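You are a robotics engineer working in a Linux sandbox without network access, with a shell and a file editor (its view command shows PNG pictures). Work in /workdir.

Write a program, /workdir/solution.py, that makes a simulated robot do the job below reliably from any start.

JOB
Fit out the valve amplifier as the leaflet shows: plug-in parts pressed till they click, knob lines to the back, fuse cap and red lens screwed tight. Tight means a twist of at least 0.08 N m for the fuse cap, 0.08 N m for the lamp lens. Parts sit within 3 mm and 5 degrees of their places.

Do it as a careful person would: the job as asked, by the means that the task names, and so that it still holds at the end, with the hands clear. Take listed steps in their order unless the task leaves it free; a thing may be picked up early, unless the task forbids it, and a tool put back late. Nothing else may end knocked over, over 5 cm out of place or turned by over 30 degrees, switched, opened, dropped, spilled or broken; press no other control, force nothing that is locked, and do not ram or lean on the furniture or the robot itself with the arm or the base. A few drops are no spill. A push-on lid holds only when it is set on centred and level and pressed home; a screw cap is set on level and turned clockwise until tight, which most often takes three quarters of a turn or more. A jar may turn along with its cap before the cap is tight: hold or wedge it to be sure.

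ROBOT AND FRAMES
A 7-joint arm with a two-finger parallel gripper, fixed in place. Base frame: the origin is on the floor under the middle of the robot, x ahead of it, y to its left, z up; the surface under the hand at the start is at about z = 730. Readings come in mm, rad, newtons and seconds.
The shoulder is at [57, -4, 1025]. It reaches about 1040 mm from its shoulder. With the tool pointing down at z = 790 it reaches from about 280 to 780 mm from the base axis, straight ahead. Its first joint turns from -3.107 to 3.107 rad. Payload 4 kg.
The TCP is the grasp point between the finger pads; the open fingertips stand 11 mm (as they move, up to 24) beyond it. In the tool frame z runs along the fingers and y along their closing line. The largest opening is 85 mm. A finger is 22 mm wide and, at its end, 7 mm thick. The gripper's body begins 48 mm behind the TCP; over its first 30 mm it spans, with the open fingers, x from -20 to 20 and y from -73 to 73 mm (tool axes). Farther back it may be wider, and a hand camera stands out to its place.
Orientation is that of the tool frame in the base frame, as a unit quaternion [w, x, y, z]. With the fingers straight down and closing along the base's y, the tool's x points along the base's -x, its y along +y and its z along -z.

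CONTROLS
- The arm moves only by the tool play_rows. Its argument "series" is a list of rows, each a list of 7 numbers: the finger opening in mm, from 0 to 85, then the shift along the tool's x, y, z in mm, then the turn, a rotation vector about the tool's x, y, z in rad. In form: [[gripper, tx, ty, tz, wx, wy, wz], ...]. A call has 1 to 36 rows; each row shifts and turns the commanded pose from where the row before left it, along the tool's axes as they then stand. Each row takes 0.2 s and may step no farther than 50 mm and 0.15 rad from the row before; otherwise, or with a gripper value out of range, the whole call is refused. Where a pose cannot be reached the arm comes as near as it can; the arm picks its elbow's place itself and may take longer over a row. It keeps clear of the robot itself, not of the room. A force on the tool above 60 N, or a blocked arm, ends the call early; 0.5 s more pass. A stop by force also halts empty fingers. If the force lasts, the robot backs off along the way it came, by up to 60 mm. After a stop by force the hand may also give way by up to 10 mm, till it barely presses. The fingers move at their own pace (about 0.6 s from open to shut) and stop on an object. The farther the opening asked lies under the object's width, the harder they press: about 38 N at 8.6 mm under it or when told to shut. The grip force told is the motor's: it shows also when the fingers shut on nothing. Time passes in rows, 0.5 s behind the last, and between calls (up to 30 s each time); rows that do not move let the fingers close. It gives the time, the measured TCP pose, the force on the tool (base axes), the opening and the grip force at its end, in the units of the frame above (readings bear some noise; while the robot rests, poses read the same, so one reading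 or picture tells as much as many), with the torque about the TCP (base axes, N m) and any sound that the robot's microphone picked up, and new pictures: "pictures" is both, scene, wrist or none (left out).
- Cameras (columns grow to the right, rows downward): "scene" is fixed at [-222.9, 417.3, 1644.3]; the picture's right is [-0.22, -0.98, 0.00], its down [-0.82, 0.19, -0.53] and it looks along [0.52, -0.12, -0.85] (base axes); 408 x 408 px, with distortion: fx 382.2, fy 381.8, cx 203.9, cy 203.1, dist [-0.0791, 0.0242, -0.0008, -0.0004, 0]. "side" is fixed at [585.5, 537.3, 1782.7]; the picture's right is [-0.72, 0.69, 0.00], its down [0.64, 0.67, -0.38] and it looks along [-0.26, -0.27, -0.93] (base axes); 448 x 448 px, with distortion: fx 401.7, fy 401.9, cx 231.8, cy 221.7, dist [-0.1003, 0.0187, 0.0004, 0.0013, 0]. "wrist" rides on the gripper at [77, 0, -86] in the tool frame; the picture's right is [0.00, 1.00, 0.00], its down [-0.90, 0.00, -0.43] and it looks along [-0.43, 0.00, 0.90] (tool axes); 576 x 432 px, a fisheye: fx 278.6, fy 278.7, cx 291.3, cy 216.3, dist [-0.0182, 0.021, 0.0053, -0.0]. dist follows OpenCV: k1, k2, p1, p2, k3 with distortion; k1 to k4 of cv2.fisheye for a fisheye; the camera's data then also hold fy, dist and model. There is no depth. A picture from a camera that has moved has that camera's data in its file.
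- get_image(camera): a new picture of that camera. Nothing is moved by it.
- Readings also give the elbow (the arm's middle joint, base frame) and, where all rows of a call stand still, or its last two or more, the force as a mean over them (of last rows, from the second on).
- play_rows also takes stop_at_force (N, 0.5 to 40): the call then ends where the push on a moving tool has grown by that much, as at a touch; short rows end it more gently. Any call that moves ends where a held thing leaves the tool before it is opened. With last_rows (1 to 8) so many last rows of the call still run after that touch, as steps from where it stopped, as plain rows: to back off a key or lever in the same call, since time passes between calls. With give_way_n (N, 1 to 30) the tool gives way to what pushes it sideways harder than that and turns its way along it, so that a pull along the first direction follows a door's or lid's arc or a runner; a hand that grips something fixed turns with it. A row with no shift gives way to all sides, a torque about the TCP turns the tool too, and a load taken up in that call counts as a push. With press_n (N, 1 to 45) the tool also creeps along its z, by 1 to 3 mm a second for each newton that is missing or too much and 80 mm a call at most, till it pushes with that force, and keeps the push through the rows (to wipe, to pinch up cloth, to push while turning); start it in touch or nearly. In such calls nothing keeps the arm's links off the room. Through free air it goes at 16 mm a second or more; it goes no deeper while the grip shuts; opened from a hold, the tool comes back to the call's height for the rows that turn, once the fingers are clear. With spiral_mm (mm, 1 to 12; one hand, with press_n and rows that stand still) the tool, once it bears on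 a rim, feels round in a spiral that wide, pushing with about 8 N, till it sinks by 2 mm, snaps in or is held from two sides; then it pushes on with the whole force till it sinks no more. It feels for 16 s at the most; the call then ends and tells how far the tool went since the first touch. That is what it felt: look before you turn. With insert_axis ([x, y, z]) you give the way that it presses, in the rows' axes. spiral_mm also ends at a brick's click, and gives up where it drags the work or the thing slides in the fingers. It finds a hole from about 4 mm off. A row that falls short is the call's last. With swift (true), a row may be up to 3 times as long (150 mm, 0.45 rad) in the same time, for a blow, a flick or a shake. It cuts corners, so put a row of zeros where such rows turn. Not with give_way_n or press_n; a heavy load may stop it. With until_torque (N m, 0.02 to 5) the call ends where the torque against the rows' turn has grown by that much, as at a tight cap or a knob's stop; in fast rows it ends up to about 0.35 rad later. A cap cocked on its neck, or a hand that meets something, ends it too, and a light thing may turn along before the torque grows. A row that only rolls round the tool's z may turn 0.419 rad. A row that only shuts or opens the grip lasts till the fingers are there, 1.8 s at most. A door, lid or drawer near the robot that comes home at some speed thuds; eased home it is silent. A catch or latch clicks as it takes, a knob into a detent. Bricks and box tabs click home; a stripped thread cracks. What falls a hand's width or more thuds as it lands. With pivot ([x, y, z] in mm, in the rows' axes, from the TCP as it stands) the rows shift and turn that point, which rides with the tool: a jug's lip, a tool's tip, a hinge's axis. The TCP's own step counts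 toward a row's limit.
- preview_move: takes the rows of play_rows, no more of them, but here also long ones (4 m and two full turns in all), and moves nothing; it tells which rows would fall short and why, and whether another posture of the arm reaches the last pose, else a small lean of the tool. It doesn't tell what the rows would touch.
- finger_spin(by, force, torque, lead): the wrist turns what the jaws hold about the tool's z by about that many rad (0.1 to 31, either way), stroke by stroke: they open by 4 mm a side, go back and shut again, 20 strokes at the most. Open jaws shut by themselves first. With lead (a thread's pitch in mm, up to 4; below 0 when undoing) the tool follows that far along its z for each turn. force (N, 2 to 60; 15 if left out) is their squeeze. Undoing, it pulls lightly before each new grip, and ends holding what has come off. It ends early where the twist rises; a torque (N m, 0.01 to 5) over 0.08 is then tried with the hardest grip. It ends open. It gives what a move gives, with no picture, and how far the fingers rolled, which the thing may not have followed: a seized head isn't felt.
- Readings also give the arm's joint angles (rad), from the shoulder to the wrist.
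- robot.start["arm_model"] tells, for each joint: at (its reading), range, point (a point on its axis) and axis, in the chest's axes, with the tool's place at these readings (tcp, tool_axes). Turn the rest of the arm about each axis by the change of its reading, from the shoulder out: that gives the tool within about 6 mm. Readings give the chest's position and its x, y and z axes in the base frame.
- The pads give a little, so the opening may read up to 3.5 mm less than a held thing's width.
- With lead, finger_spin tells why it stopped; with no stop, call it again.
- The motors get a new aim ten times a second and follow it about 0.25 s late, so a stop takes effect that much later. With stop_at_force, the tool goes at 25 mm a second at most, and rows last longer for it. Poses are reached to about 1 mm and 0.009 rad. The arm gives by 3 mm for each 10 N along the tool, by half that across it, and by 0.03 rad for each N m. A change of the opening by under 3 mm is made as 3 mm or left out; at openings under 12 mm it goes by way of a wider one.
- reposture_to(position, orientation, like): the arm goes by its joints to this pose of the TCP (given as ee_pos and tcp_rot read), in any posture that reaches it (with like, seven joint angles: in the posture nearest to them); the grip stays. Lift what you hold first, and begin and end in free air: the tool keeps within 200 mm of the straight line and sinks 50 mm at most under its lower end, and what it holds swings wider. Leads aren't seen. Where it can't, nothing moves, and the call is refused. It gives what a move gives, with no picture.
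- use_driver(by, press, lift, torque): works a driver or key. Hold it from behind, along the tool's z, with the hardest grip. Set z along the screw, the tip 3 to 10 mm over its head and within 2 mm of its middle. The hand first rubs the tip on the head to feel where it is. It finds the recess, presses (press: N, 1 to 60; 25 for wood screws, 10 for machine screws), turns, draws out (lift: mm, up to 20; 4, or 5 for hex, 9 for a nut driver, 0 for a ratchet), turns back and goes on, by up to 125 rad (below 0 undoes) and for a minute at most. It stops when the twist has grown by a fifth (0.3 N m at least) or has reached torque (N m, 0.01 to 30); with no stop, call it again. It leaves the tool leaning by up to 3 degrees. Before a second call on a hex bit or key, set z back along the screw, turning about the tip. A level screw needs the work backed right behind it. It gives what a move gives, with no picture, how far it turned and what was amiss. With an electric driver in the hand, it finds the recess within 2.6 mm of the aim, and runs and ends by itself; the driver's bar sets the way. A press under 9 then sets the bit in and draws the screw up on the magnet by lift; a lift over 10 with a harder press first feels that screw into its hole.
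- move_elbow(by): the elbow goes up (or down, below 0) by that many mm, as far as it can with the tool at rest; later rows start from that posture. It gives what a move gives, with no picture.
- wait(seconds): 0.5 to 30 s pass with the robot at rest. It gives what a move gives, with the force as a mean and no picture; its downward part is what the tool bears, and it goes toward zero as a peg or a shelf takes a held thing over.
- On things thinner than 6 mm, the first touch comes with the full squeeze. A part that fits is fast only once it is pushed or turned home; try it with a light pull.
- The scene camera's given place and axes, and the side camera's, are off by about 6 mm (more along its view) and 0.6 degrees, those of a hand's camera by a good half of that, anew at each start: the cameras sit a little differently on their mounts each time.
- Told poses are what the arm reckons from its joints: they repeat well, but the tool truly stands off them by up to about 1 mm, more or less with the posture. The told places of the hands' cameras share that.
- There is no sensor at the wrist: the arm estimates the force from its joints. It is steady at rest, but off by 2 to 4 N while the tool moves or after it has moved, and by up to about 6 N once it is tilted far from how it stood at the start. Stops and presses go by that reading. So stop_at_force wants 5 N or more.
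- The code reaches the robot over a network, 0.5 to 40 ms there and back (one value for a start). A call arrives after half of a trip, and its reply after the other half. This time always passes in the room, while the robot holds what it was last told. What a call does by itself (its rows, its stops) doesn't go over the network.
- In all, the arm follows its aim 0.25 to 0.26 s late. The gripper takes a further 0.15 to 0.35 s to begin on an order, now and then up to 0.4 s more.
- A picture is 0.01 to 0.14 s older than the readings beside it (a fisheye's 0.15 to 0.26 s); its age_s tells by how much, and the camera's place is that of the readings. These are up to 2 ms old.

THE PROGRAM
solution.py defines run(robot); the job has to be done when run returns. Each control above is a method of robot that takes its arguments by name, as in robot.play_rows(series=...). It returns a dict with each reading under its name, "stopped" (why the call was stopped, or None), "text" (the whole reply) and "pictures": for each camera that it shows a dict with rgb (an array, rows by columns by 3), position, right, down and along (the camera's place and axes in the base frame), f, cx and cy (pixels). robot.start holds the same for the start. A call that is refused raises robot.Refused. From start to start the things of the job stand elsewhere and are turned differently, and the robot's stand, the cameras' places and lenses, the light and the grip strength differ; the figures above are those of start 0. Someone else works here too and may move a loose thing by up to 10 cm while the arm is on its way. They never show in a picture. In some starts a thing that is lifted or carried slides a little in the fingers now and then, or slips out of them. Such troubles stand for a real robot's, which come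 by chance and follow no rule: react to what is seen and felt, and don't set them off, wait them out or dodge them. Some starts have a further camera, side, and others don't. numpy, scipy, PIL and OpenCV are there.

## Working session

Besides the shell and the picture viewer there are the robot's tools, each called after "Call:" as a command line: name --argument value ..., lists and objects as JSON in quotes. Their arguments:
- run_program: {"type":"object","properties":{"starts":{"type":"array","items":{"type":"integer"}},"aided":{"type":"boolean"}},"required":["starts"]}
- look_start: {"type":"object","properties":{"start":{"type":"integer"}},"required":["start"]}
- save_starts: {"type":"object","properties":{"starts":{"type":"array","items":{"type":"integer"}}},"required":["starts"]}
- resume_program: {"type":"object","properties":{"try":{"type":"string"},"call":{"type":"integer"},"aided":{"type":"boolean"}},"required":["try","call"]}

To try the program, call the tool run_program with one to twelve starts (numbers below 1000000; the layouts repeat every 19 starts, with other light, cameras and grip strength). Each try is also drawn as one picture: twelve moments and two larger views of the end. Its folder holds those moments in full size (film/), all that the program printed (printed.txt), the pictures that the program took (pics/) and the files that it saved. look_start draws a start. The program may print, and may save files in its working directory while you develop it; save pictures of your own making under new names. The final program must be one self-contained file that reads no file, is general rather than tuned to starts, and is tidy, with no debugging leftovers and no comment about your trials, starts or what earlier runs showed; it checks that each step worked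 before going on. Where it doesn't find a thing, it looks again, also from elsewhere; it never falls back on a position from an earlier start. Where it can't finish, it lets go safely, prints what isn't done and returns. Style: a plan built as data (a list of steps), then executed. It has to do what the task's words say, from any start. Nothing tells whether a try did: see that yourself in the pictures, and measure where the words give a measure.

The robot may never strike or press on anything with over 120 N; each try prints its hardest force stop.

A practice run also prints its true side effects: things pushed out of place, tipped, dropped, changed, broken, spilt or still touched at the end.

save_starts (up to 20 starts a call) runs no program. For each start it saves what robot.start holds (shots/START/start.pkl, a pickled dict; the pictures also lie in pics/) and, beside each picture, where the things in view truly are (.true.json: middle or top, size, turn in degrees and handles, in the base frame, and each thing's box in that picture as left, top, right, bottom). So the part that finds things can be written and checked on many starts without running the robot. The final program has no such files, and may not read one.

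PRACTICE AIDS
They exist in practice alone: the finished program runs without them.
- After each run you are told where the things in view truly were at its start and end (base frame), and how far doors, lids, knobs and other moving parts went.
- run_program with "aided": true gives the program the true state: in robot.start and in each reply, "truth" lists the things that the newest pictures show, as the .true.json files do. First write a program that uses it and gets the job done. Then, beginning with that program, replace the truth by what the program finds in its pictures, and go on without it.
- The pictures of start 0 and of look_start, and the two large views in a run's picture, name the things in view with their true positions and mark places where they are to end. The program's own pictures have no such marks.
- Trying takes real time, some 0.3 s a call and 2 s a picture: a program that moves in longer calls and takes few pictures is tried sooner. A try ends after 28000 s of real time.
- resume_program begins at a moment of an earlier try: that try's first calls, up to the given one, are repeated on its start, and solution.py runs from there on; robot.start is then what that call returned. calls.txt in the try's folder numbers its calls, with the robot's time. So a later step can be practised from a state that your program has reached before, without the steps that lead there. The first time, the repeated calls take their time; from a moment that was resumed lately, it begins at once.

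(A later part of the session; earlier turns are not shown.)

```bash
cd /workdir && cat dev/tlean.py && cat dev/logger.py && cat dev/inject2.py
```

```text
exec(open('/workdir/dev/lib.py').read())
def lean_of(part,ev,stride=1):
    steps=np.radians(np.arange(-12,12.1,0.75)); axes=unit(grid(steps,steps,1).reshape(-1,3))
    fit,_=rate([(e,1.0) for e in ev],part.kind,part.at(0)+axes*part.kind.length/2,axes,like=part)
    return Part(part.kind,part.at(0)+axes[fit.argmax()]*part.kind.length/2,axes[fit.argmax()],fit.max()),fit[len(fit)//2]
ims=[]
for d in sorted(sum((glob.glob('/workdir/runs/%s*'%a) for a in sys.argv[1:]),[])):
    run=d.split('/')[-1]; R=records(run)
    for tag,g in itertools.groupby(R,key=lambda r:(r['tag'],r['seat'])):
        g=list(g)
        if tag[0]!='lean': continue
        seat=[s for s in SEATS if s.name==tag[1]][0]; kit=Pose(*g[0]['kit']); part=seat.part
        t=min((t for r in g for t in r['truth'] if t['name'].endswith(seat.kind.name)),key=lambda t:np.linalg.norm(kit.inverse().apply(t['centre'])-part.middle))
        ev=[Evidence(view_of(r)) for r in g]; out=''
        for sub_ in (ev[:2],ev[2:],ev):
            p,f0=lean_of(part,sub_); out+=' | %5.1f %5.1f t%4.1f sc %.2f/%.2f'%(*(p.middle-part.middle)[:2],tiltof(p),p.score,f0)
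        print('%-6s %-15s %5.1f %5.1f t%d'%(run[9:],seat.name,*(kit.inverse().apply(t['centre'])-part.middle)[:2],t['tilt'])+out)
        if t['tilt']>3 or seat.kind is POWER_VALVE: ims.append(overlay(ev[0].view,[p],box=(part.at(part.kind.length*.7),90,200)))
sheet(ims[:18],6)


# ---- development logging
import pickle, time
LOG = []; _f = open('log.txt', 'w'); _T0 = time.time(); CUR = {'seat': ''}
np.set_printoptions(precision=1, suppress=True, linewidth=200)
def say(*a): print(*a, file=_f, flush=True)
def truth_of(arm, reply, kind, near):
    T = [dict(t, k=arm.kit.inverse().apply(t['centre'])) for t in reply.get('truth') or [] if t['name'].endswith(kind.name)]
    return min(T, key=lambda t: np.linalg.norm(t['k'] - near), default=None)
class Stop(BaseException): pass
TROUBLES = []
_call = Arm.call
def call(self, name, **k):
    if time.time() - _T0 > 5500 or len(TROUBLES) > 70: raise Stop()
    try: r = _call(self, name, **k)
    except Refusal:
        say('   REFUSED', name, self.joints.round(2).tolist(), np.round(k.get('like', 0), 2).tolist()); raise
    p = self.pose
    heard = r['text'][r['text'].find('heard'):].split('\n')[0] if 'heard' in r['text'] else ''
    extra = ' '.join('%s=%s' % (a, b) for a, b in k.items() if a in ('press_n', 'stop_at_force', 'by'))
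    say('    %.0f %s n%d %s' % (r['t'], name[:4], len(k.get('series', ())), extra), p.p, 'F', np.array(r['wrist_force']), 'gap %.1f' % self.gap, r['stopped'] or '', heard)
    if name == 'finger_spin': say('      rolled', r.get('fingers rolled'))
    return r
Arm.call = call
def snap(self):
    o = self.arm.robot.get_image(camera='wrist'); pic = o['pictures']['wrist']; CUR['reply'] = o
    d = dict(pic); d['rgb'] = cv2.imencode('.png', np.asarray(pic['rgb'], np.uint8))[1]
    m = self.mount_error
    rec = dict(tag=CUR.get('tag'), seat=CUR['seat'], pic=d, kit=(self.arm.kit.p, self.arm.kit.R), mount=m and (m.p, m.R), gap=self.arm.gap, pose=(self.arm.pose.p, self.arm.pose.R), truth=o.get('truth'), held=CUR.get('held'))
    with open('pics.pkl', 'ab') as f: pickle.dump(rec, f)
    return View(pic, self.arm.kit, self.mount_error, self.arm.gap)
Eyes.snap = snap
def traced(cls, name, before=None, after=None):
    old = getattr(cls, name)
    def new(self, *a, **k):
        t0 = time.process_time(); tag = CUR.get('tag'); CUR['tag'] = name
        if before: before(self, *a)
        try: r = old(self, *a, **k)
        except Trouble as t:
            if t not in TROUBLES: say('  TROUBLE in', name, t); TROUBLES.append(t)
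            raise
        finally: CUR['tag'] = tag
        if after: after(self, r, *a)
        return r
    setattr(cls, name, new)
def show(p): return '%s %s az %.0f tilt %.1f sc %.2f%s' % (p.kind.name, p.middle, math.degrees(math.atan2(p.axis[1], p.axis[0])), math.degrees(math.acos(np.clip(p.axis[2], -1, 1))), p.score, '' if p.line is None else ' line %.1f' % math.degrees(p.line))
def b_fit(self, seat): CUR['seat'] = seat.name; say('==', seat.name, 'real %.0f cpu %.0f' % (time.time() - _T0, time.process_time()))
traced(Fitter, 'fit', b_fit)
traced(Bench, 'find_kit', None, lambda self, r: say('KIT', self.arm.kit.p, '%.2f' % math.degrees(math.atan2(self.arm.kit.R[1, 0], self.arm.kit.R[0, 0]))))
traced(Bench, 'survey', None, lambda self, r: [say('  SURVEY', show(p)) for p in self.loose])
def a_inspect(self, r, part, *a):
    t = truth_of(self.arm, CUR['reply'], part.kind, (r or part).middle)
    say('  INSPECT', show(r) if r else 'NONE at %s' % part.middle, '| true', t and (t['k'] - (r or part).middle, t['tilt']))
traced(Bench, 'inspect', None, a_inspect)
def b_take(self, m):
    say('  MOVE', m.hold.family, 'cost %.1f' % m.cost, 'open %.0f %.0f' % (m.take.opening, m.leave.opening), 'held at', m.hold.part(m.part.kind).middle, 'to', show(m.goal), 'hand az %.0f' % math.degrees(math.atan2(*-m.leave.pose.R[1::-1, 2])))
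traced(Fitter, 'take', b_take)
def a_hold(self, r):
    h = self.held; CUR['held'] = (h.kind.name, h.middle, h.axis); CUR['tag'] = 'hold'
    if AIDED[0]: self.eyes.snap()
    CUR['held'] = None
    w = h.moved(self.arm.pose); t = truth_of(self.arm, CUR['reply'], h.kind, w.middle)
    if t and AIDED[0]: say('  HOLD true-believed (tool)', self.arm.pose.R.T @ (t['k'] - w.middle), 'tilt', t['tilt'], '/ %.1f' % math.degrees(math.acos(np.clip(w.axis[2], -1, 1))))
LOOK_HOLD = True
traced(Fitter, 'check_hold', None, a_hold)
def a_set(self, r, m, seat):
    if AIDED[0]:
        t = truth_of(self.arm, self.arm.robot.get_image(camera='scene'), seat.kind, seat.part.middle)
        say('  SEATED', seat.name, t and (t['k'] - seat.part.middle, t['tilt'], t['yaw']))
traced(Fitter, 'set_in', None, a_set)
for n in ('choose', 'set_down', 'recover'): traced(Fitter, n)
traced(Fitter, 'free', lambda self, p, *a: say('  FREE', show(p)))
traced(Fitter, 'press_top', None, lambda self, r, s, fs: say('  PRESS_TOP %.1f' % r, fs))
traced(Fitter, 'back_out', None, lambda self, r, *a: say('  NOTE back_out', r))
traced(Bench, 'search_around', None, lambda self, r, c: [say('  AROUND', show(p)) for p in self.loose if np.abs(p.middle - c)[:2].max() < 150])
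def b_place(self, p): CUR['held'] = (p.kind.name, p.middle, p.axis)
def a_place(self, r, p): CUR['held'] = None
traced(Fitter, 'check_place', b_place, a_place)
traced(Fitter, 'line_up', None, lambda self, r, leave, seat: seat.kind is KNOB and say('  LINE_UP %.1f' % math.degrees(Rotation.from_matrix(r.pose.R @ leave.pose.R.T).as_rotvec()[2])))
traced(Fitter, 'screw', None, lambda self, r, s: say('  SCREW', r))
_ld = line_direction
def line_direction(*a):
    r = _ld(*a); say('  LINE %.1f s %.2f' % (math.degrees(r[0]) - 90, r[1])); return r
traced(Fitter, 'stroke', lambda self, c, s: say('  NOTE stroke', c.pose.p, s))
traced(Fitter, 'insert')
AIDED = [False]; _run = run
def run(robot):
    AIDED[0] = 'truth' in robot.start
    try: _run(robot)
    except Stop: print('STOPPED BY GUARD')
    print('troubles', len(TROUBLES)); say('END real %.0f cpu %.0f' % (time.time() - _T0, time.process_time()))


# ---- development: sets parts in with a tilted hand, looks at them, and pulls leaning ones out again
RNG = np.random.default_rng(5); DONE = set(); del SEATS[8:]
_insert = Fitter.insert
def insert(self, leave, seat):
    if seat not in DONE:
        DONE.add(seat); arm = self.arm; a = math.radians(np.random.default_rng(int(abs(arm.kit.p[0] * 1000 + arm.kit.p[1] * 77)) + len(DONE)).choice([-11, -7, 7, 11]))
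        c = self.held.moved(arm.pose).at(12); spin = turn(arm.pose.R[:, 1] * a)
        say('  NOTE tilt %.0f' % math.degrees(a)); arm.slide(Pose(c - spin @ c, spin) @ arm.pose, stop_at_force=10)
        leave = replace(leave, pose=Pose(c - spin @ c, spin) @ leave.pose.raised(arm.pose.p[2] * 0))
    return _insert(self, leave, seat)
Fitter.insert = insert
_set_in = Fitter.set_in; PULLED = set()
def set_in(self, leave, seat):
    move = self.move; _set_in(self, leave, seat)
    part = seat.part; CUR['tag'] = 'lean'; out = unit(np.cross(part.middle - self.arm.shoulder, UP)[:2])
    self.bench.gather([(part.at(0.8 * seat.kind.length), 170, s) for s in (0.3 * out + [0, -0.15], -0.3 * out + [0, -0.15], np.zeros(2))], Obstacles(self.bench.parts()))
    CUR['tag'] = None
    t = truth_of(self.arm, CUR['reply'], seat.kind, part.middle)
    say('  NOTE lean', t and (t['k'] - part.middle, t['tilt']))
    if t and t['tilt'] >= 3 and seat not in PULLED:
        PULLED.add(seat); part = self.bench.seated.pop(seat); self.bench.loose.append(part); say('  NOTE pull')
        self.take(replace(move, part=part, take=leave), glance=False)
        raise Trouble('it leans')
Fitter.set_in = set_in
```

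```bash
cd /workdir && cat src/00_model.py src/10_parts.py src/15_seats.py src/60_bench.py src/35_look.py
```

```text
"""Fits out the valve amplifier: finds the kit and its loose parts with the cameras, then sets each part
in its place in the leaflet's order, checking every step.

Lengths are in mm. Unless said otherwise, places are in the kit's frame: the origin is under the middle
of the chassis, x runs to its right, y to its back and z up from the floor."""
import collections
import contextlib
import functools
import heapq
import itertools
import math
from dataclasses import dataclass, field, replace

import cv2
import numpy as np
from scipy.optimize import least_squares, minimize
from scipy.spatial import cKDTree
from scipy.spatial.transform import Rotation

UP = np.array([0.0, 0.0, 1.0])

# ---------------------------------------------------------------- the kit

TABLE_TOP, MAT_TOP, RACK_TOP, CHASSIS_TOP = 730.0, 742.0, 755.0, 793.0
BLOCKS = {  # x from, to, y from, to, z from, to
    'table': (-620, 1500, -224, 580, 690, TABLE_TOP),
    'mat': (-380, 380, -205, 333, TABLE_TOP, MAT_TOP),
    'rack': (-365, -205, -165, 94, MAT_TOP, RACK_TOP),
    'chassis': (-160, 160, -95, 95, MAT_TOP, CHASSIS_TOP),
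    'left core': (-153, -87, 50, 74, CHASSIS_TOP, 849),
    'left bells': (-147, -93, 40, 84, CHASSIS_TOP, 845),
    'right core': (95, 149, 50, 74, CHASSIS_TOP, 843),
    'right bells': (101, 143, 41, 83, CHASSIS_TOP, 839),
    'leaflet foot': (-208, 208, 138, 333, MAT_TOP, 745),
}
BLOCK_LO, BLOCK_HI = (np.array(list(BLOCKS.values()), float)[:, i::2] for i in (0, 1))
LEAFLET_FOOT, LEAFLET_NORMAL, LEAFLET_HALF, LEAFLET_TOP = np.array([0, 138, 743.0]), np.array([0, -0.872, 0.489]), 208, 1007
OTHER_THINGS = ((590, 1500, -222, 900, 730, 800), (-620, 1500, 420, 1200, 730, 900))


@dataclass(frozen=True)
class Socket:
    """A round fixture on the chassis: its middle, the height of its rim, its outer and inner radius."""
    x: float
    y: float
    rim: float
    outer: float
    inner: float = 0.0


CLAMPS = [Socket(x, 62, 805, 21, 18.3) for x in (-52, 0)]
RECTIFIER_SOCKET = Socket(56, 62, 804.6, 16.9, 10.3)
POWER_SOCKETS = [Socket(x, 2, 804.6, 16.9, 10.3) for x in (32, 88)]
SMALL_SOCKETS = [Socket(x, 2, 802, 11.9, 7.0) for x in (-128, -78, -28)]
SHAFTS = [Socket(x, -60, 808, 3) for x in (-128, -78, -28, 22, 72)]
LAMP_HOLDER = Socket(132, -68, 803.5, 7.7, 5.2)
FUSE_HOLDER = Socket(138, -12, 813, 6.7, 3.7)
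WHITE_SOCKETS = SMALL_SOCKETS + POWER_SOCKETS + [RECTIFIER_SOCKET]
SOCKETS = CLAMPS + WHITE_SOCKETS + SHAFTS + [LAMP_HOLDER, FUSE_HOLDER]
RACK_HOLES = [(-230, -80, 7.2), (-285, -80, 7.2), (-340, -80, 7.2), (-245, -10, 10.7), (-330, -10, 10.7),
              (-288, 63, 10.7), (-250, -143, 5.15), (-325, -143, 3.7)]


# ---------------------------------------------------------------- geometry

def unit(v):
    v = np.asarray(v, float)
    return v / (np.linalg.norm(v, axis=-1, keepdims=True) + 1e-12)


def turn(vector):
    """The rotation matrix of a rotation vector."""
    return Rotation.from_rotvec(vector).as_matrix()


def heading(azimuth, tilt=math.pi / 2):
    """The unit vector at this azimuth that is tilted so far from straight up."""
    return np.array([math.cos(azimuth) * math.sin(tilt), math.sin(azimuth) * math.sin(tilt), math.cos(tilt)])


def angle_between(a, b):
    return math.acos(np.clip(unit(a) @ unit(b), -1, 1))


def wrap(angle):
    return (angle + math.pi) % (2 * math.pi) - math.pi


def across(axis):
    """Two unit vectors at right angles to the axis; the first is the one that points upward most."""
    hint = UP if abs(axis[2]) < 0.999 else np.array([1.0, 0.0, 0.0])
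    first = unit(hint - axis * (hint @ axis))
    return first, np.cross(axis, first)


@dataclass(frozen=True)
class Pose:
    """A frame: its origin p and its axes, the columns of R."""
    p: np.ndarray
    R: np.ndarray

    def __matmul__(self, other):
        return Pose(self.p + self.R @ other.p, self.R @ other.R)

    def inverse(self):
        return Pose(-self.R.T @ self.p, self.R.T)

    def apply(self, points):
        return np.asarray(points, float) @ self.R.T + self.p

    def shifted(self, by):
        return Pose(self.p + by, self.R)

    def raised(self, by):
        return self.shifted(UP * by)

    def near(self, other, distance, angle):
        return np.linalg.norm(self.p - other.p) < distance and np.trace(self.R.T @ other.R) > 1 + 2 * math.cos(angle)


def floor_height(points):
    """The height of the highest fixed surface under each point."""
    xy = np.asarray(points, float)[..., None, :2]
    over = np.all((xy >= BLOCK_LO[:, :2]) & (xy <= BLOCK_HI[:, :2]), axis=-1)
    return np.where(over, BLOCK_HI[:, 2], 0.0).max(axis=-1)


def first_surface(origin, points):
    """For the rays from the origin through the points: how far along they first meet the fixed kit (1 is at the
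    point), and the number of the block that they meet (that of the blocks' count for the leaflet, -1 for none)."""
    d = np.asarray(points, float) - origin
    d = np.where(np.abs(d) < 1e-9, 1e-9, d)
    reach, which = np.full(d.shape[:-1], np.inf), np.full(d.shape[:-1], -1)
    for i, (lo, hi) in enumerate(zip(BLOCK_LO, BLOCK_HI)):
        a, b = (lo - origin) / d, (hi - origin) / d
        enter, leave = np.minimum(a, b).max(axis=-1), np.maximum(a, b).min(axis=-1)
        hit = (enter <= leave) & (enter > 0) & (enter < reach)
        reach, which = np.where(hit, enter, reach), np.where(hit, i, which)
    t = ((LEAFLET_FOOT - origin) @ LEAFLET_NORMAL) / (d @ LEAFLET_NORMAL + 1e-9)
    x, z = origin[0] + t * d[..., 0], origin[2] + t * d[..., 2]
    hit = (t > 0) & (t < reach) & (np.abs(x) < LEAFLET_HALF) & (z > MAT_TOP) & (z < LEAFLET_TOP)
    return np.where(hit, t, reach), np.where(hit, len(BLOCKS), which)


# ---------------------------------------------------------------- the parts

@dataclass(frozen=True, eq=False)
class Kind:
    """A kind of part. All are round; heights h count along the axis from the bottom end."""
    name: str
    length: float
    rest: tuple     # when it lies: the axis' angle from straight up in degrees, and the height of its middle
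    drums: tuple    # (from h, to h, radius): cylinders that enclose it
    grips: tuple    # (from h, to h, radius): where the pads may hold it
    skin: tuple     # (material, h, r, h, r, ...): lines that, spun about the axis, give its look

    @property
    def stands(self):
        """Whether it stands safely on its bottom."""
        return self.drums[0][2] > self.length / 5


CAPACITOR = Kind('capacitor', 55, (90, 17.5), ((0, 55, 17.5),), ((0, 55, 17.5),), (
    ('blue', 0, 0, 0, 17.5, 46.2, 17.5), ('stripe', 46.2, 17.5, 48, 17.5), ('blue', 48, 17.5, 55, 17.5, 55, 15.5),
    ('metal', 55, 15.5, 55, 0)))
RECTIFIER = Kind('rectifier valve', 110, (85, 20),
                 ((0, 11, 10), (11, 44, 16.7), (44, 54, 19), (54, 82, 21.5), (82, 98, 17.5), (98, 110, 12)),
                 ((11, 33, 16.5), (63, 71, 21.4)), (
    ('pins', 0, 0, 0, 9.5, 11, 9.5), ('brown', 11, 0, 11, 16.5, 33, 16.5, 33, 0), ('glass', 33, 13.5, 67, 21.3, 97, 13),
    ('stem', 33, 2.5, 47, 2.5), ('mica', 47.7, 0, 47.7, 10.5, 49.3, 10.5, 49.3, 8), ('plate', 49.3, 8, 82.5, 8),
    ('mica', 82.5, 8, 82.5, 10.5, 84, 10.5, 84, 0), ('getter', 97, 0, 97, 12.7, 110, 5.5, 110, 0)))
POWER_VALVE = Kind('power valve', 93, (92, 16), ((0, 11, 10), (11, 35, 16.5), (35, 86, 15), (86, 93, 12)),
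                   ((11, 33, 16.5), (35, 83, 15)), (
    ('pins', 0, 0, 0, 9.5, 11, 9.5), ('black', 11, 0, 11, 16.3, 33, 16.3, 33, 0), ('glass', 33, 15, 83, 15),
    ('stem', 33, 2.5, 42.7, 2.5), ('mica', 42.7, 0, 42.7, 10, 44.3, 10, 44.3, 8), ('plate', 44.3, 8, 76.7, 8),
    ('mica', 76.7, 8, 76.7, 10, 78.3, 10, 78.3, 0), ('getter', 83, 0, 83, 14.3, 93, 7, 93, 0)))
SMALL_VALVE = Kind('small valve', 55, (90, 10.6), ((0, 7, 6.2), (7, 50, 10.8), (50, 57, 8)), ((7, 46, 10.7),), (
    ('pins', 0, 0, 0, 6.5, 7, 6.5), ('glass', 7, 0, 7, 10.7, 46.5, 10.7), ('stem', 7, 2, 17.8, 2),
    ('mica', 17.8, 0, 17.8, 6.8, 19.3, 6.8, 19.3, 4.7), ('plate', 19.3, 4.7, 39.8, 4.7),
    ('mica', 39.8, 4.7, 39.8, 6.8, 41.3, 6.8, 41.3, 0), ('getter', 46.5, 0, 46.5, 9.8, 54.5, 4.7, 54.5, 0)))
SHIELD = Kind('valve shield', 64, (90, 14), ((0, 64, 14),), ((0, 64, 14),), (
    ('metal', 0, 13, 0, 14, 64, 14, 64, 7), ('hollow', 0, 12.6, 63, 12.6, 63, 0)))
LAMP = Kind('pilot lamp', 25, (95, 6), ((0, 9, 4.6), (9, 11, 6.3), (11, 25, 5.5)), ((11, 23, 5.5), (6, 14, 6.3), (1, 8, 4.5)), (
    ('brass', 0, 0, 0, 4.5, 9, 4.5, 9, 6.3, 11, 6.3, 11, 0), ('frosted', 11, 5.5, 21, 5.5, 24, 3.5, 25, 0)))
FUSE = Kind('fuse', 32, (90, 3.1), ((0, 32, 3.1),), ((0, 32, 3.1),), (
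    ('metal', 0, 0, 0, 3.1, 6, 3.1), ('glass', 6, 2.9, 26, 2.9), ('metal', 26, 3.1, 32, 3.1, 32, 0)))
LENS = Kind('lamp lens', 30, (90, 11.5), ((0, 26, 11.5), (26, 30, 9)), ((0, 22, 11.5),), (
    ('red', 0, 8.5, 0, 11.5, 22, 11.5, 27, 8.5, 30, 3, 30, 0), ('dark red', 0, 8.3, 21, 8.3, 21, 0)))
FUSE_CAP = Kind('fuse cap', 22, (90, 11), ((0, 22, 11.1),), ((0, 22, 11),), (
    ('black', 0, 7.5, 0, 11, 22, 11, 22, 0), ('hollow', 0, 7.3, 19, 7.3, 19, 0)))
KNOB = Kind('control knob', 19, (100, 11.3), ((0, 3, 13), (3, 19, 10)), ((3, 19, 10),), (
    ('black', 0, 3.5, 0, 13, 3, 13, 3, 10, 19, 10, 19, 0), ('hollow', 0, 3.3, 12, 3.3, 12, 0)))


@dataclass(frozen=True, eq=False)
class Part:
    """A part where it is thought to be: its middle, its axis from bottom to top, and how well it fits the pictures."""
    kind: Kind
    middle: np.ndarray
    axis: np.ndarray
    score: float = 0.0
    line: float = None  # the azimuth of an upright knob's line

    def at(self, h):
        return self.middle + (h - self.kind.length / 2) * self.axis

    def moved(self, pose):
        return replace(self, middle=pose.apply(self.middle), axis=pose.R @ self.axis)

    def balls(self):
        """Points all over its outside."""
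        a, b = across(self.axis)
        ring = np.array([a * math.cos(t) + b * math.sin(t) for t in np.arange(12) * math.pi / 6])
        return balls([self.at(h) + r * ring for lo, hi, r in self.kind.drums
                      for h in np.linspace(lo, hi, 2 + int((hi - lo) / 8))], 0)



@dataclass(frozen=True, eq=False)
class Seat:
    """Where a part belongs: the height of its bottom when it is home and when it may first touch, and the push
    that it needs."""
    name: str
    kind: Kind
    socket: Socket
    home: float
    entry: float
    push: float

    @property
    def threaded(self):
        return self.kind in (LENS, FUSE_CAP)

    @property
    def clicks(self):
        return not self.threaded and self.kind is not FUSE

    @property
    def part(self):
        middle = np.array([self.socket.x, self.socket.y, self.home + self.kind.length / 2])
        return Part(self.kind, middle, UP, line=math.pi / 2 if self.kind is KNOB else None)


LEAFLET = (  # in its order: kind, sockets, home, entry, push
    (CAPACITOR, CLAMPS, 793, 805, 25), (RECTIFIER, [RECTIFIER_SOCKET], 794.5, 805, 25), (POWER_VALVE, POWER_SOCKETS, 794.5, 805, 25),
    (SMALL_VALVE, SMALL_SOCKETS, 795, 802, 18), (SHIELD, SMALL_SOCKETS, 794, 852, 18), (LAMP, [LAMP_HOLDER], 794.5, 803.5, 7),
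    (FUSE, [FUSE_HOLDER], 793, 813, 7), (LENS, [LAMP_HOLDER], 798, 820, 6), (FUSE_CAP, [FUSE_HOLDER], 807, 826, 6),
    (KNOB, SHAFTS, 795.5, 808, 18))
SEATS = [Seat(f'{kind.name} {i + 1}' if len(sockets) > 1 else kind.name, kind, socket, *rest)
         for kind, sockets, *rest in LEAFLET for i, socket in enumerate(sockets)]


# ---------------------------------------------------------------- keeping track of the parts

WORK_AREA = (-600, 580, -232, 300)
UNSEEN = ((-600, 580, -232, 300, 730, 815), (-365, -205, -30, 95, 730, 860))
CHASSIS_SIGHTS = ((60, (0, 0), 1.4), (-70, (-0.45, -0.2), 0.5), (-110, (0, -0.2), 0), (0, (0, -0.5), 0), (100, (0, -0.2), 0),
                  (50, (0.45, -0.2), -0.5), (-60, (0, 0), -1.4))  # x, slant, roll
SURVEY = ((90, -160), (270, -160), (450, -140), (450, 110), (270, 70), (0, 0), (-270, 90), (-450, 90), (-450, -140), (-270, -160),
          (-90, -160))


class Bench:
    """Knows where the kit and its parts are, and looks again when asked."""

    def __init__(self, arm, eyes):
        self.arm, self.eyes = arm, eyes
        self.loose, self.seated = [], {}
        self.surveys = 0

    def parts(self, without=None):
        return [part for part in (*self.loose, *self.seated.values()) if part is not without]

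    def forget(self, part):
        self.loose = [other for other in self.loose if other is not part]

    def stock(self, kind):
        """The loose parts of a kind, in the order in which to try them: those that have given the least trouble,
        those that lie in the way on the chassis, those that were seen best."""
        def rank(part):
            misses = sum(np.linalg.norm(pose.p - part.middle) < 50 for pose in self.arm.barred)
            return misses, floor_height(part.middle) < CHASSIS_TOP, -part.score
        return sorted((part for part in self.loose if part.kind is kind), key=rank)

    def wanted(self):
        """How many parts of each kind are not yet in their seats."""
        return collections.Counter(seat.kind for seat in SEATS if seat not in self.seated)

    def find_kit(self):
        """Locates the kit, with other cameras if the first does not serve."""
        fixed = [name for name in ('scene', 'side') if name in self.arm.robot.start['pictures']]
        for cameras in (['scene'], [*fixed, 'wrist'], fixed[-1:], ['wrist']):
            pictures = [self.arm.robot.get_image(camera=name)['pictures'][name] for name in cameras]
            self.arm.kit = locate_kit(pictures)[0]
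            with contextlib.suppress(Trouble):
                return self.measure_kit()
        raise Trouble('the amplifier was not found')

    def measure_kit(self):
        """Measures the kit's exact pose with the hand's camera, which is calibrated on it."""
        arm, eyes, unseen = self.arm, self.eyes, Obstacles(boxes=UNSEEN)
        views = [eyes.look([0, 10, 803], 250, unseen)]
        shift, score = match_rings(views[0], 65)
        if score < 0.6:
            raise Trouble('the chassis is not where the mat suggests')
        arm.kit = arm.kit @ shift
        for x, slant, roll in CHASSIS_SIGHTS:
            with contextlib.suppress(Trouble):
                views.append(eyes.look([x, 10, 803], 215, unseen, slant, roll))
        kit, mount_error, agree = calibrate(views, arm.kit)
        if len(views) < 5 or agree < 0.25:
            raise Trouble('the views of the chassis do not agree')
        arm.kit, eyes.mount_error = kit, mount_error

    def gather(self, sights, obstacles):
        """The evidence from those of the sights (target, distance, slant) that the arm can take."""
        evidences = []
        for target, distance, slant in sights:
            with contextlib.suppress(Trouble):
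                evidences.append(Evidence(self.eyes.look(target, distance, obstacles, slant)))
        if not evidences:
            raise Trouble('that place cannot be looked at')
        return evidences

    def survey(self):
        """Looks over the whole work area, from other places each time, and lists the loose parts anew."""
        shift = heading(2.4 * self.surveys) * 55 * min(self.surveys, 1)
        self.surveys += 1
        sights = [(shift + [x, y, floor_height([x, y, 0])], 250, (0, -0.2 if y < 0 else 0)) for x, y in SURVEY]
        evidences = self.gather(sights, Obstacles(self.parts(), UNSEEN))
        self.loose = find_parts(evidences, WORK_AREA, self.wanted(), self.seated.values())

    def renew(self, evidences, middle, reach):
        """Lists the loose parts around a place anew. One that is not seen again stays listed for a while, unless
        something else is in its place."""
        x, y = middle[:2]
        old = [part for part in self.loose if np.abs(part.middle[:2] - [x, y]).max() < reach and best_views(evidences, part.middle, 1)]
        self.loose = [part for part in self.loose if part not in old]
        self.loose += find_parts(evidences, (x - reach, x + reach, y - reach, y + reach), self.wanted(), self.seated.values(), self.loose)
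        self.loose += [replace(part, score=0.7 * part.score) for part in old
                       if part.score > LEAST_SCORE and not any(overlaps(part, other) for other in self.loose)]

    def nearest(self, kind, place, within):
        same = [part for part in self.loose if part.kind is kind and np.linalg.norm((part.middle - place)[:2]) < within]
        return min(same, key=lambda part: np.linalg.norm(part.middle - place), default=None)

    def inspect(self, part, variant=0):
        """Looks closely at the part's place and renews what is known there. Returns the part as it is now, or None.
        Each variant looks from other sides."""
        lying = abs(part.axis[2]) < 0.75
        along = unit(part.axis[:2]) if lying else unit(np.cross(part.middle - self.arm.shoulder, UP)[:2])
        along = along * (0.6 if lying and part.kind in (SHIELD, FUSE_CAP) else 0.42)
        slants = [along, -along, *([] if lying else [0.3 * unit((self.arm.shoulder - part.middle)[:2])])]
        slants = [slant + 0.2 * min(variant, 1) * heading(2.4 * variant)[:2] for slant in slants]
        evidences = self.gather([(part.middle, 165 + 0.4 * part.kind.length, slant) for slant in slants], Obstacles(self.parts()))
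        while self.nearest(part.kind, part.middle, 30):
            self.forget(self.nearest(part.kind, part.middle, 30))
        self.renew(evidences, part.middle, 65)
        return self.nearest(part.kind, part.middle, 30)

    def search_around(self, place):
        """Looks over the surroundings of a place where a part has gone missing."""
        middle = np.array([place[0], max(place[1], -150), 0])
        spots = [middle + 75 * heading(a) for a in (np.arange(4) + 0.5) * math.pi / 2]
        sights = [(spot + UP * max(floor_height(spot), TABLE_TOP), 240, 0.25 * unit(spot - middle)[:2]) for spot in spots]
        self.renew(self.gather(sights, Obstacles(self.parts(), UNSEEN)), middle, 135)

# ---------------------------------------------------------------- looking

def looking_at(target, distance, azimuth, tilt, roll, lift=0.2):
    """The tool pose that sees the target from this distance and direction, `lift` rad above the picture's middle,
    with the picture's top toward the azimuth `roll`."""
    sight = -heading(azimuth, tilt)
    top = unit(heading(roll) - sight * (sight @ heading(roll)))
    along, down = sight * math.cos(lift) - top * math.sin(lift), -top * math.cos(lift) - sight * math.sin(lift)
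    return Pose(target - distance * sight, np.column_stack([np.cross(down, along), down, along])) @ CAMERA_MOUNT.inverse()


class Eyes:
    """Takes pictures with the hand's camera."""

    def __init__(self, arm):
        self.arm = arm
        self.mount_error = None

    def snap(self):
        picture = self.arm.robot.get_image(camera='wrist')['pictures']['wrist']
        return View(picture, self.arm.kit, self.mount_error, self.arm.gap)

    def look(self, target, distance, obstacles, slant=(0.0, 0.0), roll=0.0, lift=0.2):
        """A view of the target from about this distance, or the nearest one that the arm can take. The slant is the
        horizontal part of the direction from the target to the camera; the roll counts from the arm's outward line."""
        arm = self.arm
        arm.make_room(obstacles, opening=WIDEST)
        target = np.asarray(target, float)
        outward = math.atan2(*(target - arm.shoulder)[1::-1])
        slants = [np.asarray(slant) + size * heading(outward + a)[:2]
                  for size in (0, 0.15, 0.3, 0.45, 0.6, 0.8) for a in (np.arange(8) * math.pi / 4 if size else [0])]
        options = sorted(((np.linalg.norm(s - slant) + (farther - 1) * 1.5 + abs(rolled) * 0.15, *s, farther, rolled)
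                          for s in slants if np.linalg.norm(s) < 0.9
                          for farther in (1, 1.15, 1.3, 1.5) for rolled in (0, 0.6, -0.6, 1.2, -1.2)))
        hand, tried = hand_balls(round(arm.gap), coarse=True), 0
        for _, sx, sy, farther, rolled in options:
            pose = looking_at(target, distance * farther, math.atan2(sy, sx), math.asin(math.hypot(sx, sy)), outward + roll + rolled, lift)
            posture, cost = arm.posture([pose], arm.joints)
            if cost < 2 and obstacles.clearance(placed(hand, pose)) > 15:
                try:
                    arm.travel(pose, posture, obstacles)
                    return self.snap()
                except Trouble:
                    tried += 1
                    if tried > 3:
                        break
        raise Trouble('that place cannot be looked at')
```

```bash
cd /workdir && cat src/20_arm.py
```

```text
# ---------------------------------------------------------------- the arm's shape and reach

SHOULDER = np.array([60.0, 0.0, 1024.8])
UPPER_ARM, FOREARM, HAND = 420.8, 314.3, 309.5
MAST = np.array([-62.0, 156.0])  # the post of the scene camera
JOINT_LO = np.array([-3.054, -2.199, -3.054, 0.035, -3.054, -2.042, -3.054])
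JOINT_HI = np.array([3.054, 2.199, 3.054, 2.531, 3.054, 2.042, 3.054])
SWIVELS = np.radians(np.arange(-64, 65, 8))
WIDEST = 85.0
CAMERA_MOUNT = Pose(np.array([77.0, 0.0, -86.0]),
                    np.column_stack([[0, 1, 0], unit([-0.9034, 0, -0.429]), unit([-0.429, 0, 0.9034])]))


def about_z(a):
    c, s, o = np.cos(a), np.sin(a), np.zeros_like(a)
    return np.stack([c, -s, o, s, c, o, o, o, o + 1], -1).reshape(np.shape(a) + (3, 3))


def about_y(a):
    c, s, o = np.cos(a), np.sin(a), np.zeros_like(a)
    return np.stack([c, o, s, o, o + 1, o, -s, o, c], -1).reshape(np.shape(a) + (3, 3))


def forward(q):
    """The TCP, the tool's axes, the elbow and the wrist, in the base frame, for rows of joint angles."""
    q = np.asarray(q, float)
    upper = about_z(q[..., 0]) @ about_y(q[..., 1])
    fore = upper @ about_z(-q[..., 2]) @ about_y(q[..., 3])
    tool = fore @ about_z(-q[..., 4]) @ about_y(q[..., 5]) @ about_z(math.pi - q[..., 6])
    elbow = SHOULDER + UPPER_ARM * upper[..., 2]
    wrist = elbow + FOREARM * fore[..., 2]
    return wrist + HAND * tool[..., 2], tool, elbow, wrist


def mast_clearance(elbow, wrist):
    """How much room upper arm and forearm leave to the mast, for rows of places in the base frame."""
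    def distance(a, b):
        a, b = MAST - a[..., :2], b[..., :2] - a[..., :2]
        share = np.clip((a * b).sum(axis=-1) / ((b * b).sum(axis=-1) + 1e-9), 0, 1)
        return np.linalg.norm(a - share[..., None] * b, axis=-1)
    return np.minimum(4 * (distance(SHOULDER, elbow) - 60), distance(elbow, wrist) - 110)


def postures(pose):
    """All postures for a tool pose in the base frame, always in the same order, and how awkward each is
    (infinitely so beyond a joint's range)."""
    wrist = pose.p - HAND * pose.R[:, 2] - SHOULDER
    d = np.linalg.norm(wrist)
    count = 4 * len(SWIVELS)
    if not UPPER_ARM - FOREARM < d < UPPER_ARM + FOREARM - 2:
        return np.zeros((count, 7)), np.full(count, np.inf)
    along = (UPPER_ARM ** 2 - FOREARM ** 2 + d * d) / (2 * d)
    up, side = across(wrist / d)
    elbow = along * wrist / d + math.sqrt(UPPER_ARM ** 2 - along ** 2) * (
        np.outer(np.cos(SWIVELS), up) + np.outer(np.sin(SWIVELS), side))
    elbow = np.tile(elbow, (4, 1))
    lean, flip = np.repeat([1, 1, -1, -1], len(SWIVELS)), np.repeat([1, -1, 1, -1], len(SWIVELS))
    q1 = np.arctan2(lean * elbow[:, 1], lean * elbow[:, 0])
    q2 = lean * np.arccos(np.clip(elbow[:, 2] / UPPER_ARM, -1, 1))
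    upper = about_z(q1) @ about_y(q2)
    fore = np.einsum('nji,nj->ni', upper, (wrist - elbow) / FOREARM)
    q3, q4 = -np.arctan2(fore[:, 1], fore[:, 0]), np.arccos(np.clip(fore[:, 2], -1, 1))
    m = (upper @ about_z(-q3) @ about_y(q4)).transpose(0, 2, 1) @ pose.R @ np.diag([-1.0, -1.0, 1.0])
    q5, q7 = -np.arctan2(flip * m[:, 1, 2], flip * m[:, 0, 2]), -np.arctan2(flip * m[:, 2, 1], -flip * m[:, 2, 0])
    q6 = flip * np.arccos(np.clip(m[:, 2, 2], -1, 1))
    q = np.column_stack([q1, q2, q3, q4, q5, q6, q7])
    room = np.minimum(q - JOINT_LO, JOINT_HI - q) / [1, 1, 1, 0.4, 1, 0.6, 1]
    room = room.min(axis=1)
    from_mast = mast_clearance(SHOULDER + elbow, SHOULDER + wrist)
    cost = (0.6 * np.abs(np.tile(SWIVELS, 4)) + 0.3 * np.abs(q3) + 0.1 * np.abs(q5) + 4 * np.maximum(0, 0.5 - room)
            + 3 * np.maximum(0, 0.25 - np.abs(q6)) + np.maximum(0, 1.5 - from_mast / 40))
    return q, np.where((room > 0.15) & (np.abs(q3) < 1.7) & (from_mast > 20), cost, np.inf)


def finger_tip(gap):
    """How far the fingertips stand beyond the TCP at this opening."""
    return math.sqrt(57.5 ** 2 - (gap / 2 - 5.5) ** 2) - 33


def box_skin(lo, hi, step):
    grid = np.stack(np.meshgrid(*[np.linspace(a, b, math.ceil((b - a) / step) + 1) for a, b in zip(lo, hi)]), -1)
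    grid = grid.reshape(-1, 3)
    return grid[np.any(np.isclose(grid, lo) | np.isclose(grid, hi), axis=1)]


def balls(points, radius):
    points = np.asarray(points, float).reshape(-1, 3)
    return np.column_stack([points, np.full(len(points), float(radius))])


@functools.lru_cache(maxsize=None)
def hand_pieces(gap):
    """The hand at this opening, as convex pieces that are sets of balls (x, y, z, radius) in the tool frame."""
    tip, half = finger_tip(gap), gap / 2
    pieces = []
    for side in (1, -1):
        finger, knuckle = [], []
        for depth in (0, 3, 7, 11, 15, 20, 25, 31, 37, 42, 47, 54):
            thick = np.interp(depth, [0, 7, 13, 37, 42, 47], [7.5, 10, 13, 14.5, 22, 31])
            width = 11 if depth < 40 else 13.5
            rim = box_skin([-width, half, 0], [width, half + thick, 1], 4.5)
            rim = rim[rim[:, 2] == 0]
            if depth:
                rim = rim[(np.abs(rim[:, 0]) == width) | (rim[:, 1] == half) | np.isclose(rim[:, 1], half + thick)]
            (finger if depth < 40 else knuckle).append(rim + [0, 0, tip - depth])
        bend = [np.interp(gap, [0, 40, 85], values) for values in ([51, 57, 62], [-62, -75, -85])]
        links = [([half + 25, tip - 52], bend, (-6, 6), 10), (bend, [32, -92], (-6, 6), 10),
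                 ([half + 9, tip - 46], [15, -85], (-13, 0, 13), 7.5)]
        new = [balls(np.vstack(finger), 0), balls(np.vstack(knuckle), 1)]
        for a, b, xs, radius in links:
            new.append(balls([[x, *yz] for x in xs for yz in np.linspace(a, b, 6)], radius))
        pieces += [piece * [1, side, 1, 1] for piece in new]
    for lo, hi in (((-19.5, -40, -100), (19.5, 40, -68)), ((-19.5, -25, -68), (19.5, 25, -48)),
                   ((-53, -16, -117), (-31, 16, -80)), ((37, -13, -115), (95, 13, -80)), ((37, -45, -162), (76, 45, -140))):
        pieces.append(balls(box_skin(lo, hi, 13), 4))
    ring = np.linspace(0, 2 * math.pi, 16, endpoint=False)
    pieces.append(balls(np.column_stack([33 * np.cos(ring), 33 * np.sin(ring), np.full(16, -98)]), 9))
    pieces.append(balls([[0, 0, z] for z in range(-130, -231, -20)], 46))
    pieces.append(balls([[0, 0, z] for z in range(-250, -311, -20)], 65))
    return pieces


@functools.lru_cache(maxsize=None)
def hand_balls(gap, coarse=False):
    """The whole hand as one set of balls; the coarse set has fewer and larger ones."""
    fine = np.vstack(hand_pieces(gap))
    if not coarse:
        return fine
    _, cell = np.unique(np.floor(fine[:, :3] / 18), axis=0, return_inverse=True)
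    merged = []
    for i in range(cell.max() + 1):
        group = fine[cell.ravel() == i]
        middle = (group[:, :3].min(axis=0) + group[:, :3].max(axis=0)) / 2
        merged.append([*middle, (np.linalg.norm(group[:, :3] - middle, axis=1) + group[:, 3]).max()])
    return np.array(merged)


class Obstacles:
    """Parts and further boxes, and what of the fixed kit rises above a height, to measure clearances against."""

    def __init__(self, parts=(), boxes=(), above=0.0):
        boxes = np.array([box for box in (*BLOCKS.values(), *OTHER_THINGS, *boxes) if box[5] > above], float).reshape(-1, 6)
        self.lo, self.hi = boxes[:, 0::2], boxes[:, 1::2]
        self.leaflet = above < LEAFLET_TOP
        drums = [[s.x, s.y, CHASSIS_TOP, *UP, s.rim - CHASSIS_TOP, s.outer] for s in SOCKETS if s.rim > above]
        drums += [[s.x, s.y, CHASSIS_TOP, *UP, 3, s.outer + 3.5] for s in SMALL_SOCKETS + SHAFTS + [LAMP_HOLDER] if s.rim > above]
        drums += [[*part.at(a), *part.axis, b - a, r] for part in parts for a, b, r in part.kind.drums]
        self.drums = np.array(drums, float).reshape(-1, 8)
        ends = self.drums[:, :3], self.drums[:, :3] + self.drums[:, 3:6] * self.drums[:, 6:7]
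        bulge = self.drums[:, 7:] * np.sqrt(np.maximum(1 - self.drums[:, 3:6] ** 2, 0))
        self.drum_lo, self.drum_hi = np.minimum(*ends) - bulge, np.maximum(*ends) + bulge

    def clearance(self, spheres, enough=30.0):
        """The least distance of the balls from any obstacle, or `enough` if that is less."""
        p, r = np.ascontiguousarray(spheres[:, :3].T), spheres[:, 3]
        least = enough
        if self.leaflet:
            behind = np.maximum(LEAFLET_NORMAL @ p - LEAFLET_NORMAL @ LEAFLET_FOOT, np.maximum(np.abs(p[0]) - LEAFLET_HALF, p[2] - LEAFLET_TOP))
            least = min(least, (behind - r).min())
        p_lo, p_hi = p - r - enough, p + r + enough
        lo, hi = p_lo.min(axis=1), p_hi.max(axis=1)

        def near(lows, highs):
            for i in np.flatnonzero(np.all((lows < hi) & (highs > lo), axis=1)):
                j = np.flatnonzero(p_lo[2] < highs[i, 2])
                yield i, p[:, j], r[j]

        for i, q, radius in near(self.lo, self.hi):
            d = np.maximum(self.lo[i, :, None] - q, q - self.hi[i, :, None])
            least = min(least, (np.sqrt((np.maximum(d, 0) ** 2).sum(axis=0)) + np.minimum(d.max(axis=0), 0) - radius).min())
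        for i, q, radius in near(self.drum_lo, self.drum_hi):
            q = q - self.drums[i, :3, None]
            h = self.drums[i, 3:6] @ q
            a, b = np.sqrt(np.maximum((q * q).sum(axis=0) - h * h, 0)) - self.drums[i, 7], np.maximum(-h, h - self.drums[i, 6])
            least = min(least, (np.hypot(np.maximum(a, 0), np.maximum(b, 0)) + np.minimum(np.maximum(a, b), 0) - radius).min())
        return least


def placed(spheres, pose):
    return np.column_stack([pose.apply(spheres[:, :3]), spheres[:, 3]])


# ---------------------------------------------------------------- moving the arm

class Trouble(Exception):
    """A move or a step did not go as planned."""


class Refusal(Trouble):
    """The robot would not make a move."""


class Arm:
    """Moves the tool in the kit's frame and keeps the newest readings."""

    def __init__(self, robot):
        self.robot = robot
        self.kit = Pose(np.zeros(3), np.eye(3))
        self.reading = robot.start
        self.opening = float(np.clip(self.gap, 0, WIDEST))
        self.clicks = 0
        self.barred = []  # tool poses that have proved not to work
        self.random = np.random.default_rng(0)

    @property
    def pose(self):
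        w, x, y, z = self.reading['tcp_rot']
        return self.kit.inverse() @ Pose(np.array(self.reading['ee_pos'], float), Rotation.from_quat([x, y, z, w]).as_matrix())

    @property
    def joints(self):
        return np.array(self.reading['joint angles'], float)

    @property
    def gap(self):
        return float(self.reading['finger_gap'])

    @property
    def shoulder(self):
        return self.kit.inverse().apply(SHOULDER)

    def call(self, name, **arguments):
        try:
            self.reading = getattr(self.robot, name)(**arguments)
        except self.robot.Refused as refusal:
            raise Refusal(f'{name} was refused: {refusal}') from refusal
        self.clicks += 'snap' in self.reading['text']
        return self.reading

    def posture(self, poses, near=None):
        """The easiest posture for the first pose from which the arm passes smoothly through the others, and its
        cost; None and infinity if there is none."""
        if any(pose.near(barred, 12, 0.13) for pose in poses for barred in self.barred):
            return None, math.inf
        first, cost = postures(self.kit @ poses[0])
        last = first
        for pose in poses[1:]:
            if not np.isfinite(cost).any():
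                break
            q, more = postures(self.kit @ pose)
            cost = np.where(np.abs(q - last).max(axis=1) < 0.9, np.maximum(cost, more), np.inf)
            last = q
        if not np.isfinite(cost).any():
            return None, math.inf
        best = np.argmin(cost if near is None else cost + 0.12 * np.abs(first - near).sum(axis=1))
        return first[best], float(cost[best])

    def pose_at(self, q):
        return self.kit.inverse() @ Pose(*forward(q)[:2])

    def body_clearance(self, q, obstacles, load, enough, gap=None):
        """The clearance of forearm, hand and load (balls in the tool frame) over rows of joint angles."""
        tcp, tool, elbow, wrist = forward(q)
        hand = np.vstack([hand_balls(round(self.gap if gap is None else gap), coarse=True), *load])
        points = np.einsum('nij,mj->nmi', tool, hand[:, :3]) + tcp[:, None]
        forearm = elbow[:, None] + (wrist - elbow)[:, None] * np.linspace(0, 1, 6)[:, None]
        column = np.hypot(points[..., 0] - SHOULDER[0], points[..., 1]) - hand[:, 3] - 80
        mast = mast_clearance(elbow, wrist) + max(0, 16 - mast_clearance(*forward(self.joints)[2:]))
        points = self.kit.inverse().apply(np.concatenate([points, forearm], axis=1))
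        radii = np.tile(np.append(hand[:, 3], np.full(6, 65.0)), len(q))
        return min(column.min(), mast.min(), obstacles.clearance(np.column_stack([points.reshape(-1, 3), radii]), enough))

    def route(self, goal, obstacles, load, margin):
        """Postures that lead to the goal along straight lines in joint space, clear of the obstacles. A load
        is kept over the table."""
        start = self.joints
        margins = [self.body_clearance(q[None], obstacles, load, margin) - 1 for q in (start, goal)]
        if min(margins) < 3:
            return None
        margin = min(margins)
        ends = [self.pose_at(start), self.pose_at(goal)]
        front = min(-175, ends[0].p[1], ends[1].p[1]) - 12

        def free(a, b):
            q = np.linspace(a, b, 2 + int(np.abs(b - a) @ [40, 40, 30, 35, 20, 20, 8] / 1.2))
            if load and self.kit.inverse().apply(forward(q)[0])[:, 1].min() < front:
                return False
            return all(self.body_clearance(q[i:i + 12], obstacles, load, margin + 1) >= margin for i in range(0, len(q), 12))

        def between(share, rise):
            q = start + share * (goal - start)
            aim = ends[0].p + share * (ends[1].p - ends[0].p) + [0, self.random.uniform(-0.5, 0.1) * rise, rise]
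            options, cost = postures(Pose(self.kit.apply(aim), forward(q)[1]))
            return options[np.argmin(np.abs(options - q).sum(axis=1) + cost)] if np.isfinite(cost).any() else q

        if free(start, goal):
            return [goal]
        for attempt in range(150):
            rise = self.random.uniform(0, 30 + 4 * min(attempt, 60))
            count = 1 + attempt % 3
            shares = [self.random.uniform(0.2, 0.8)] if count == 1 else np.linspace(0, 1, count) * 0.9 + self.random.uniform(0, 0.1)
            way = [start, *(between(share, rise) for share in shares), goal]
            if all(free(a, b) for a, b in zip(way, way[1:])):
                return way[1:]
        return None

    def make_room(self, obstacles, load=(), opening=None):
        """Rises until the hand is clear of everything, also at the given opening, which it then takes."""
        gaps = [self.gap] if opening is None else np.linspace(self.gap, opening, 3)
        for _ in range(10):
            room = min(self.body_clearance(self.joints[None], obstacles, load, 10, gap) for gap in gaps)
            if room > 6 or self.slide(self.pose.raised(15), stop_at_force=12):
                break
        if opening is not None:
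            self.grip(opening)

    def travel(self, pose, posture, obstacles, load=(), margin=14.0):
        """Goes through free air, by the joints, to the pose in the given posture."""
        self.make_room(obstacles, load)
        way = self.route(posture, obstacles, load, margin)
        while way:
            q = way[0]
            tcp = forward(np.linspace(self.joints, q, 21))[0]
            sag = min(tcp[0, 2], tcp[-1, 2]) - tcp[:, 2].min()
            direct = sag < 30 and np.linalg.norm(tcp - np.linspace(tcp[0], tcp[-1], 21), axis=1).max() < 140
            if direct and self.swing(Pose(*forward(q)[:2]) if way[1:] else self.kit @ pose, q):
                way.pop(0)
            else:
                way = [(self.joints + q) / 2, *way] if np.abs(q - self.joints).max() > 0.25 and len(way) < 10 else None
        if way is None:
            self.barred.append(pose)
            raise Trouble('there is no free way')

    def swing(self, target, q):
        """Moves the joints to a pose in the base frame. Returns whether the robot agreed to."""
        x, y, z, w = Rotation.from_matrix(target.R).as_quat().tolist()
        try:
            self.call('reposture_to', position=target.p.tolist(), orientation=[w, x, y, z], like=q.tolist())
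        except Refusal:
            return False
        if self.reading['stopped'] or np.linalg.norm(self.reading['ee_pos'] - target.p) > 10:
            raise Trouble(f'the arm stopped on its way: {self.reading["stopped"]}')
        return True

    def rows_to(self, pose, step, swing=0.12):
        now = self.pose
        shift, spin = pose.p - now.p, Rotation.from_matrix(now.R.T @ pose.R).as_rotvec()
        n = max(1, math.ceil(np.linalg.norm(shift) / step), math.ceil(np.linalg.norm(spin) / swing))
        return [[self.opening, *((now.R @ turn(spin * i / n)).T @ shift / n).tolist(), *(spin / n).tolist()] for i in range(n)]

    def slide(self, pose, step=20.0, **options):
        """Goes straight to the pose; returns why it stopped early, or None."""
        rows = self.rows_to(pose, step)
        for i in range(0, len(rows), 36):
            if self.call('play_rows', series=rows[i:i + 36], **options)['stopped']:
                return self.reading['stopped']
        return 'it fell short' if np.linalg.norm(self.pose.p - pose.p) > 4 else None

    def grip(self, opening):
        opening = float(np.clip(opening, 0, WIDEST))
        if opening != self.opening:
            self.opening = opening
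            self.call('play_rows', series=[[self.opening, 0, 0, 0, 0, 0, 0]])
```

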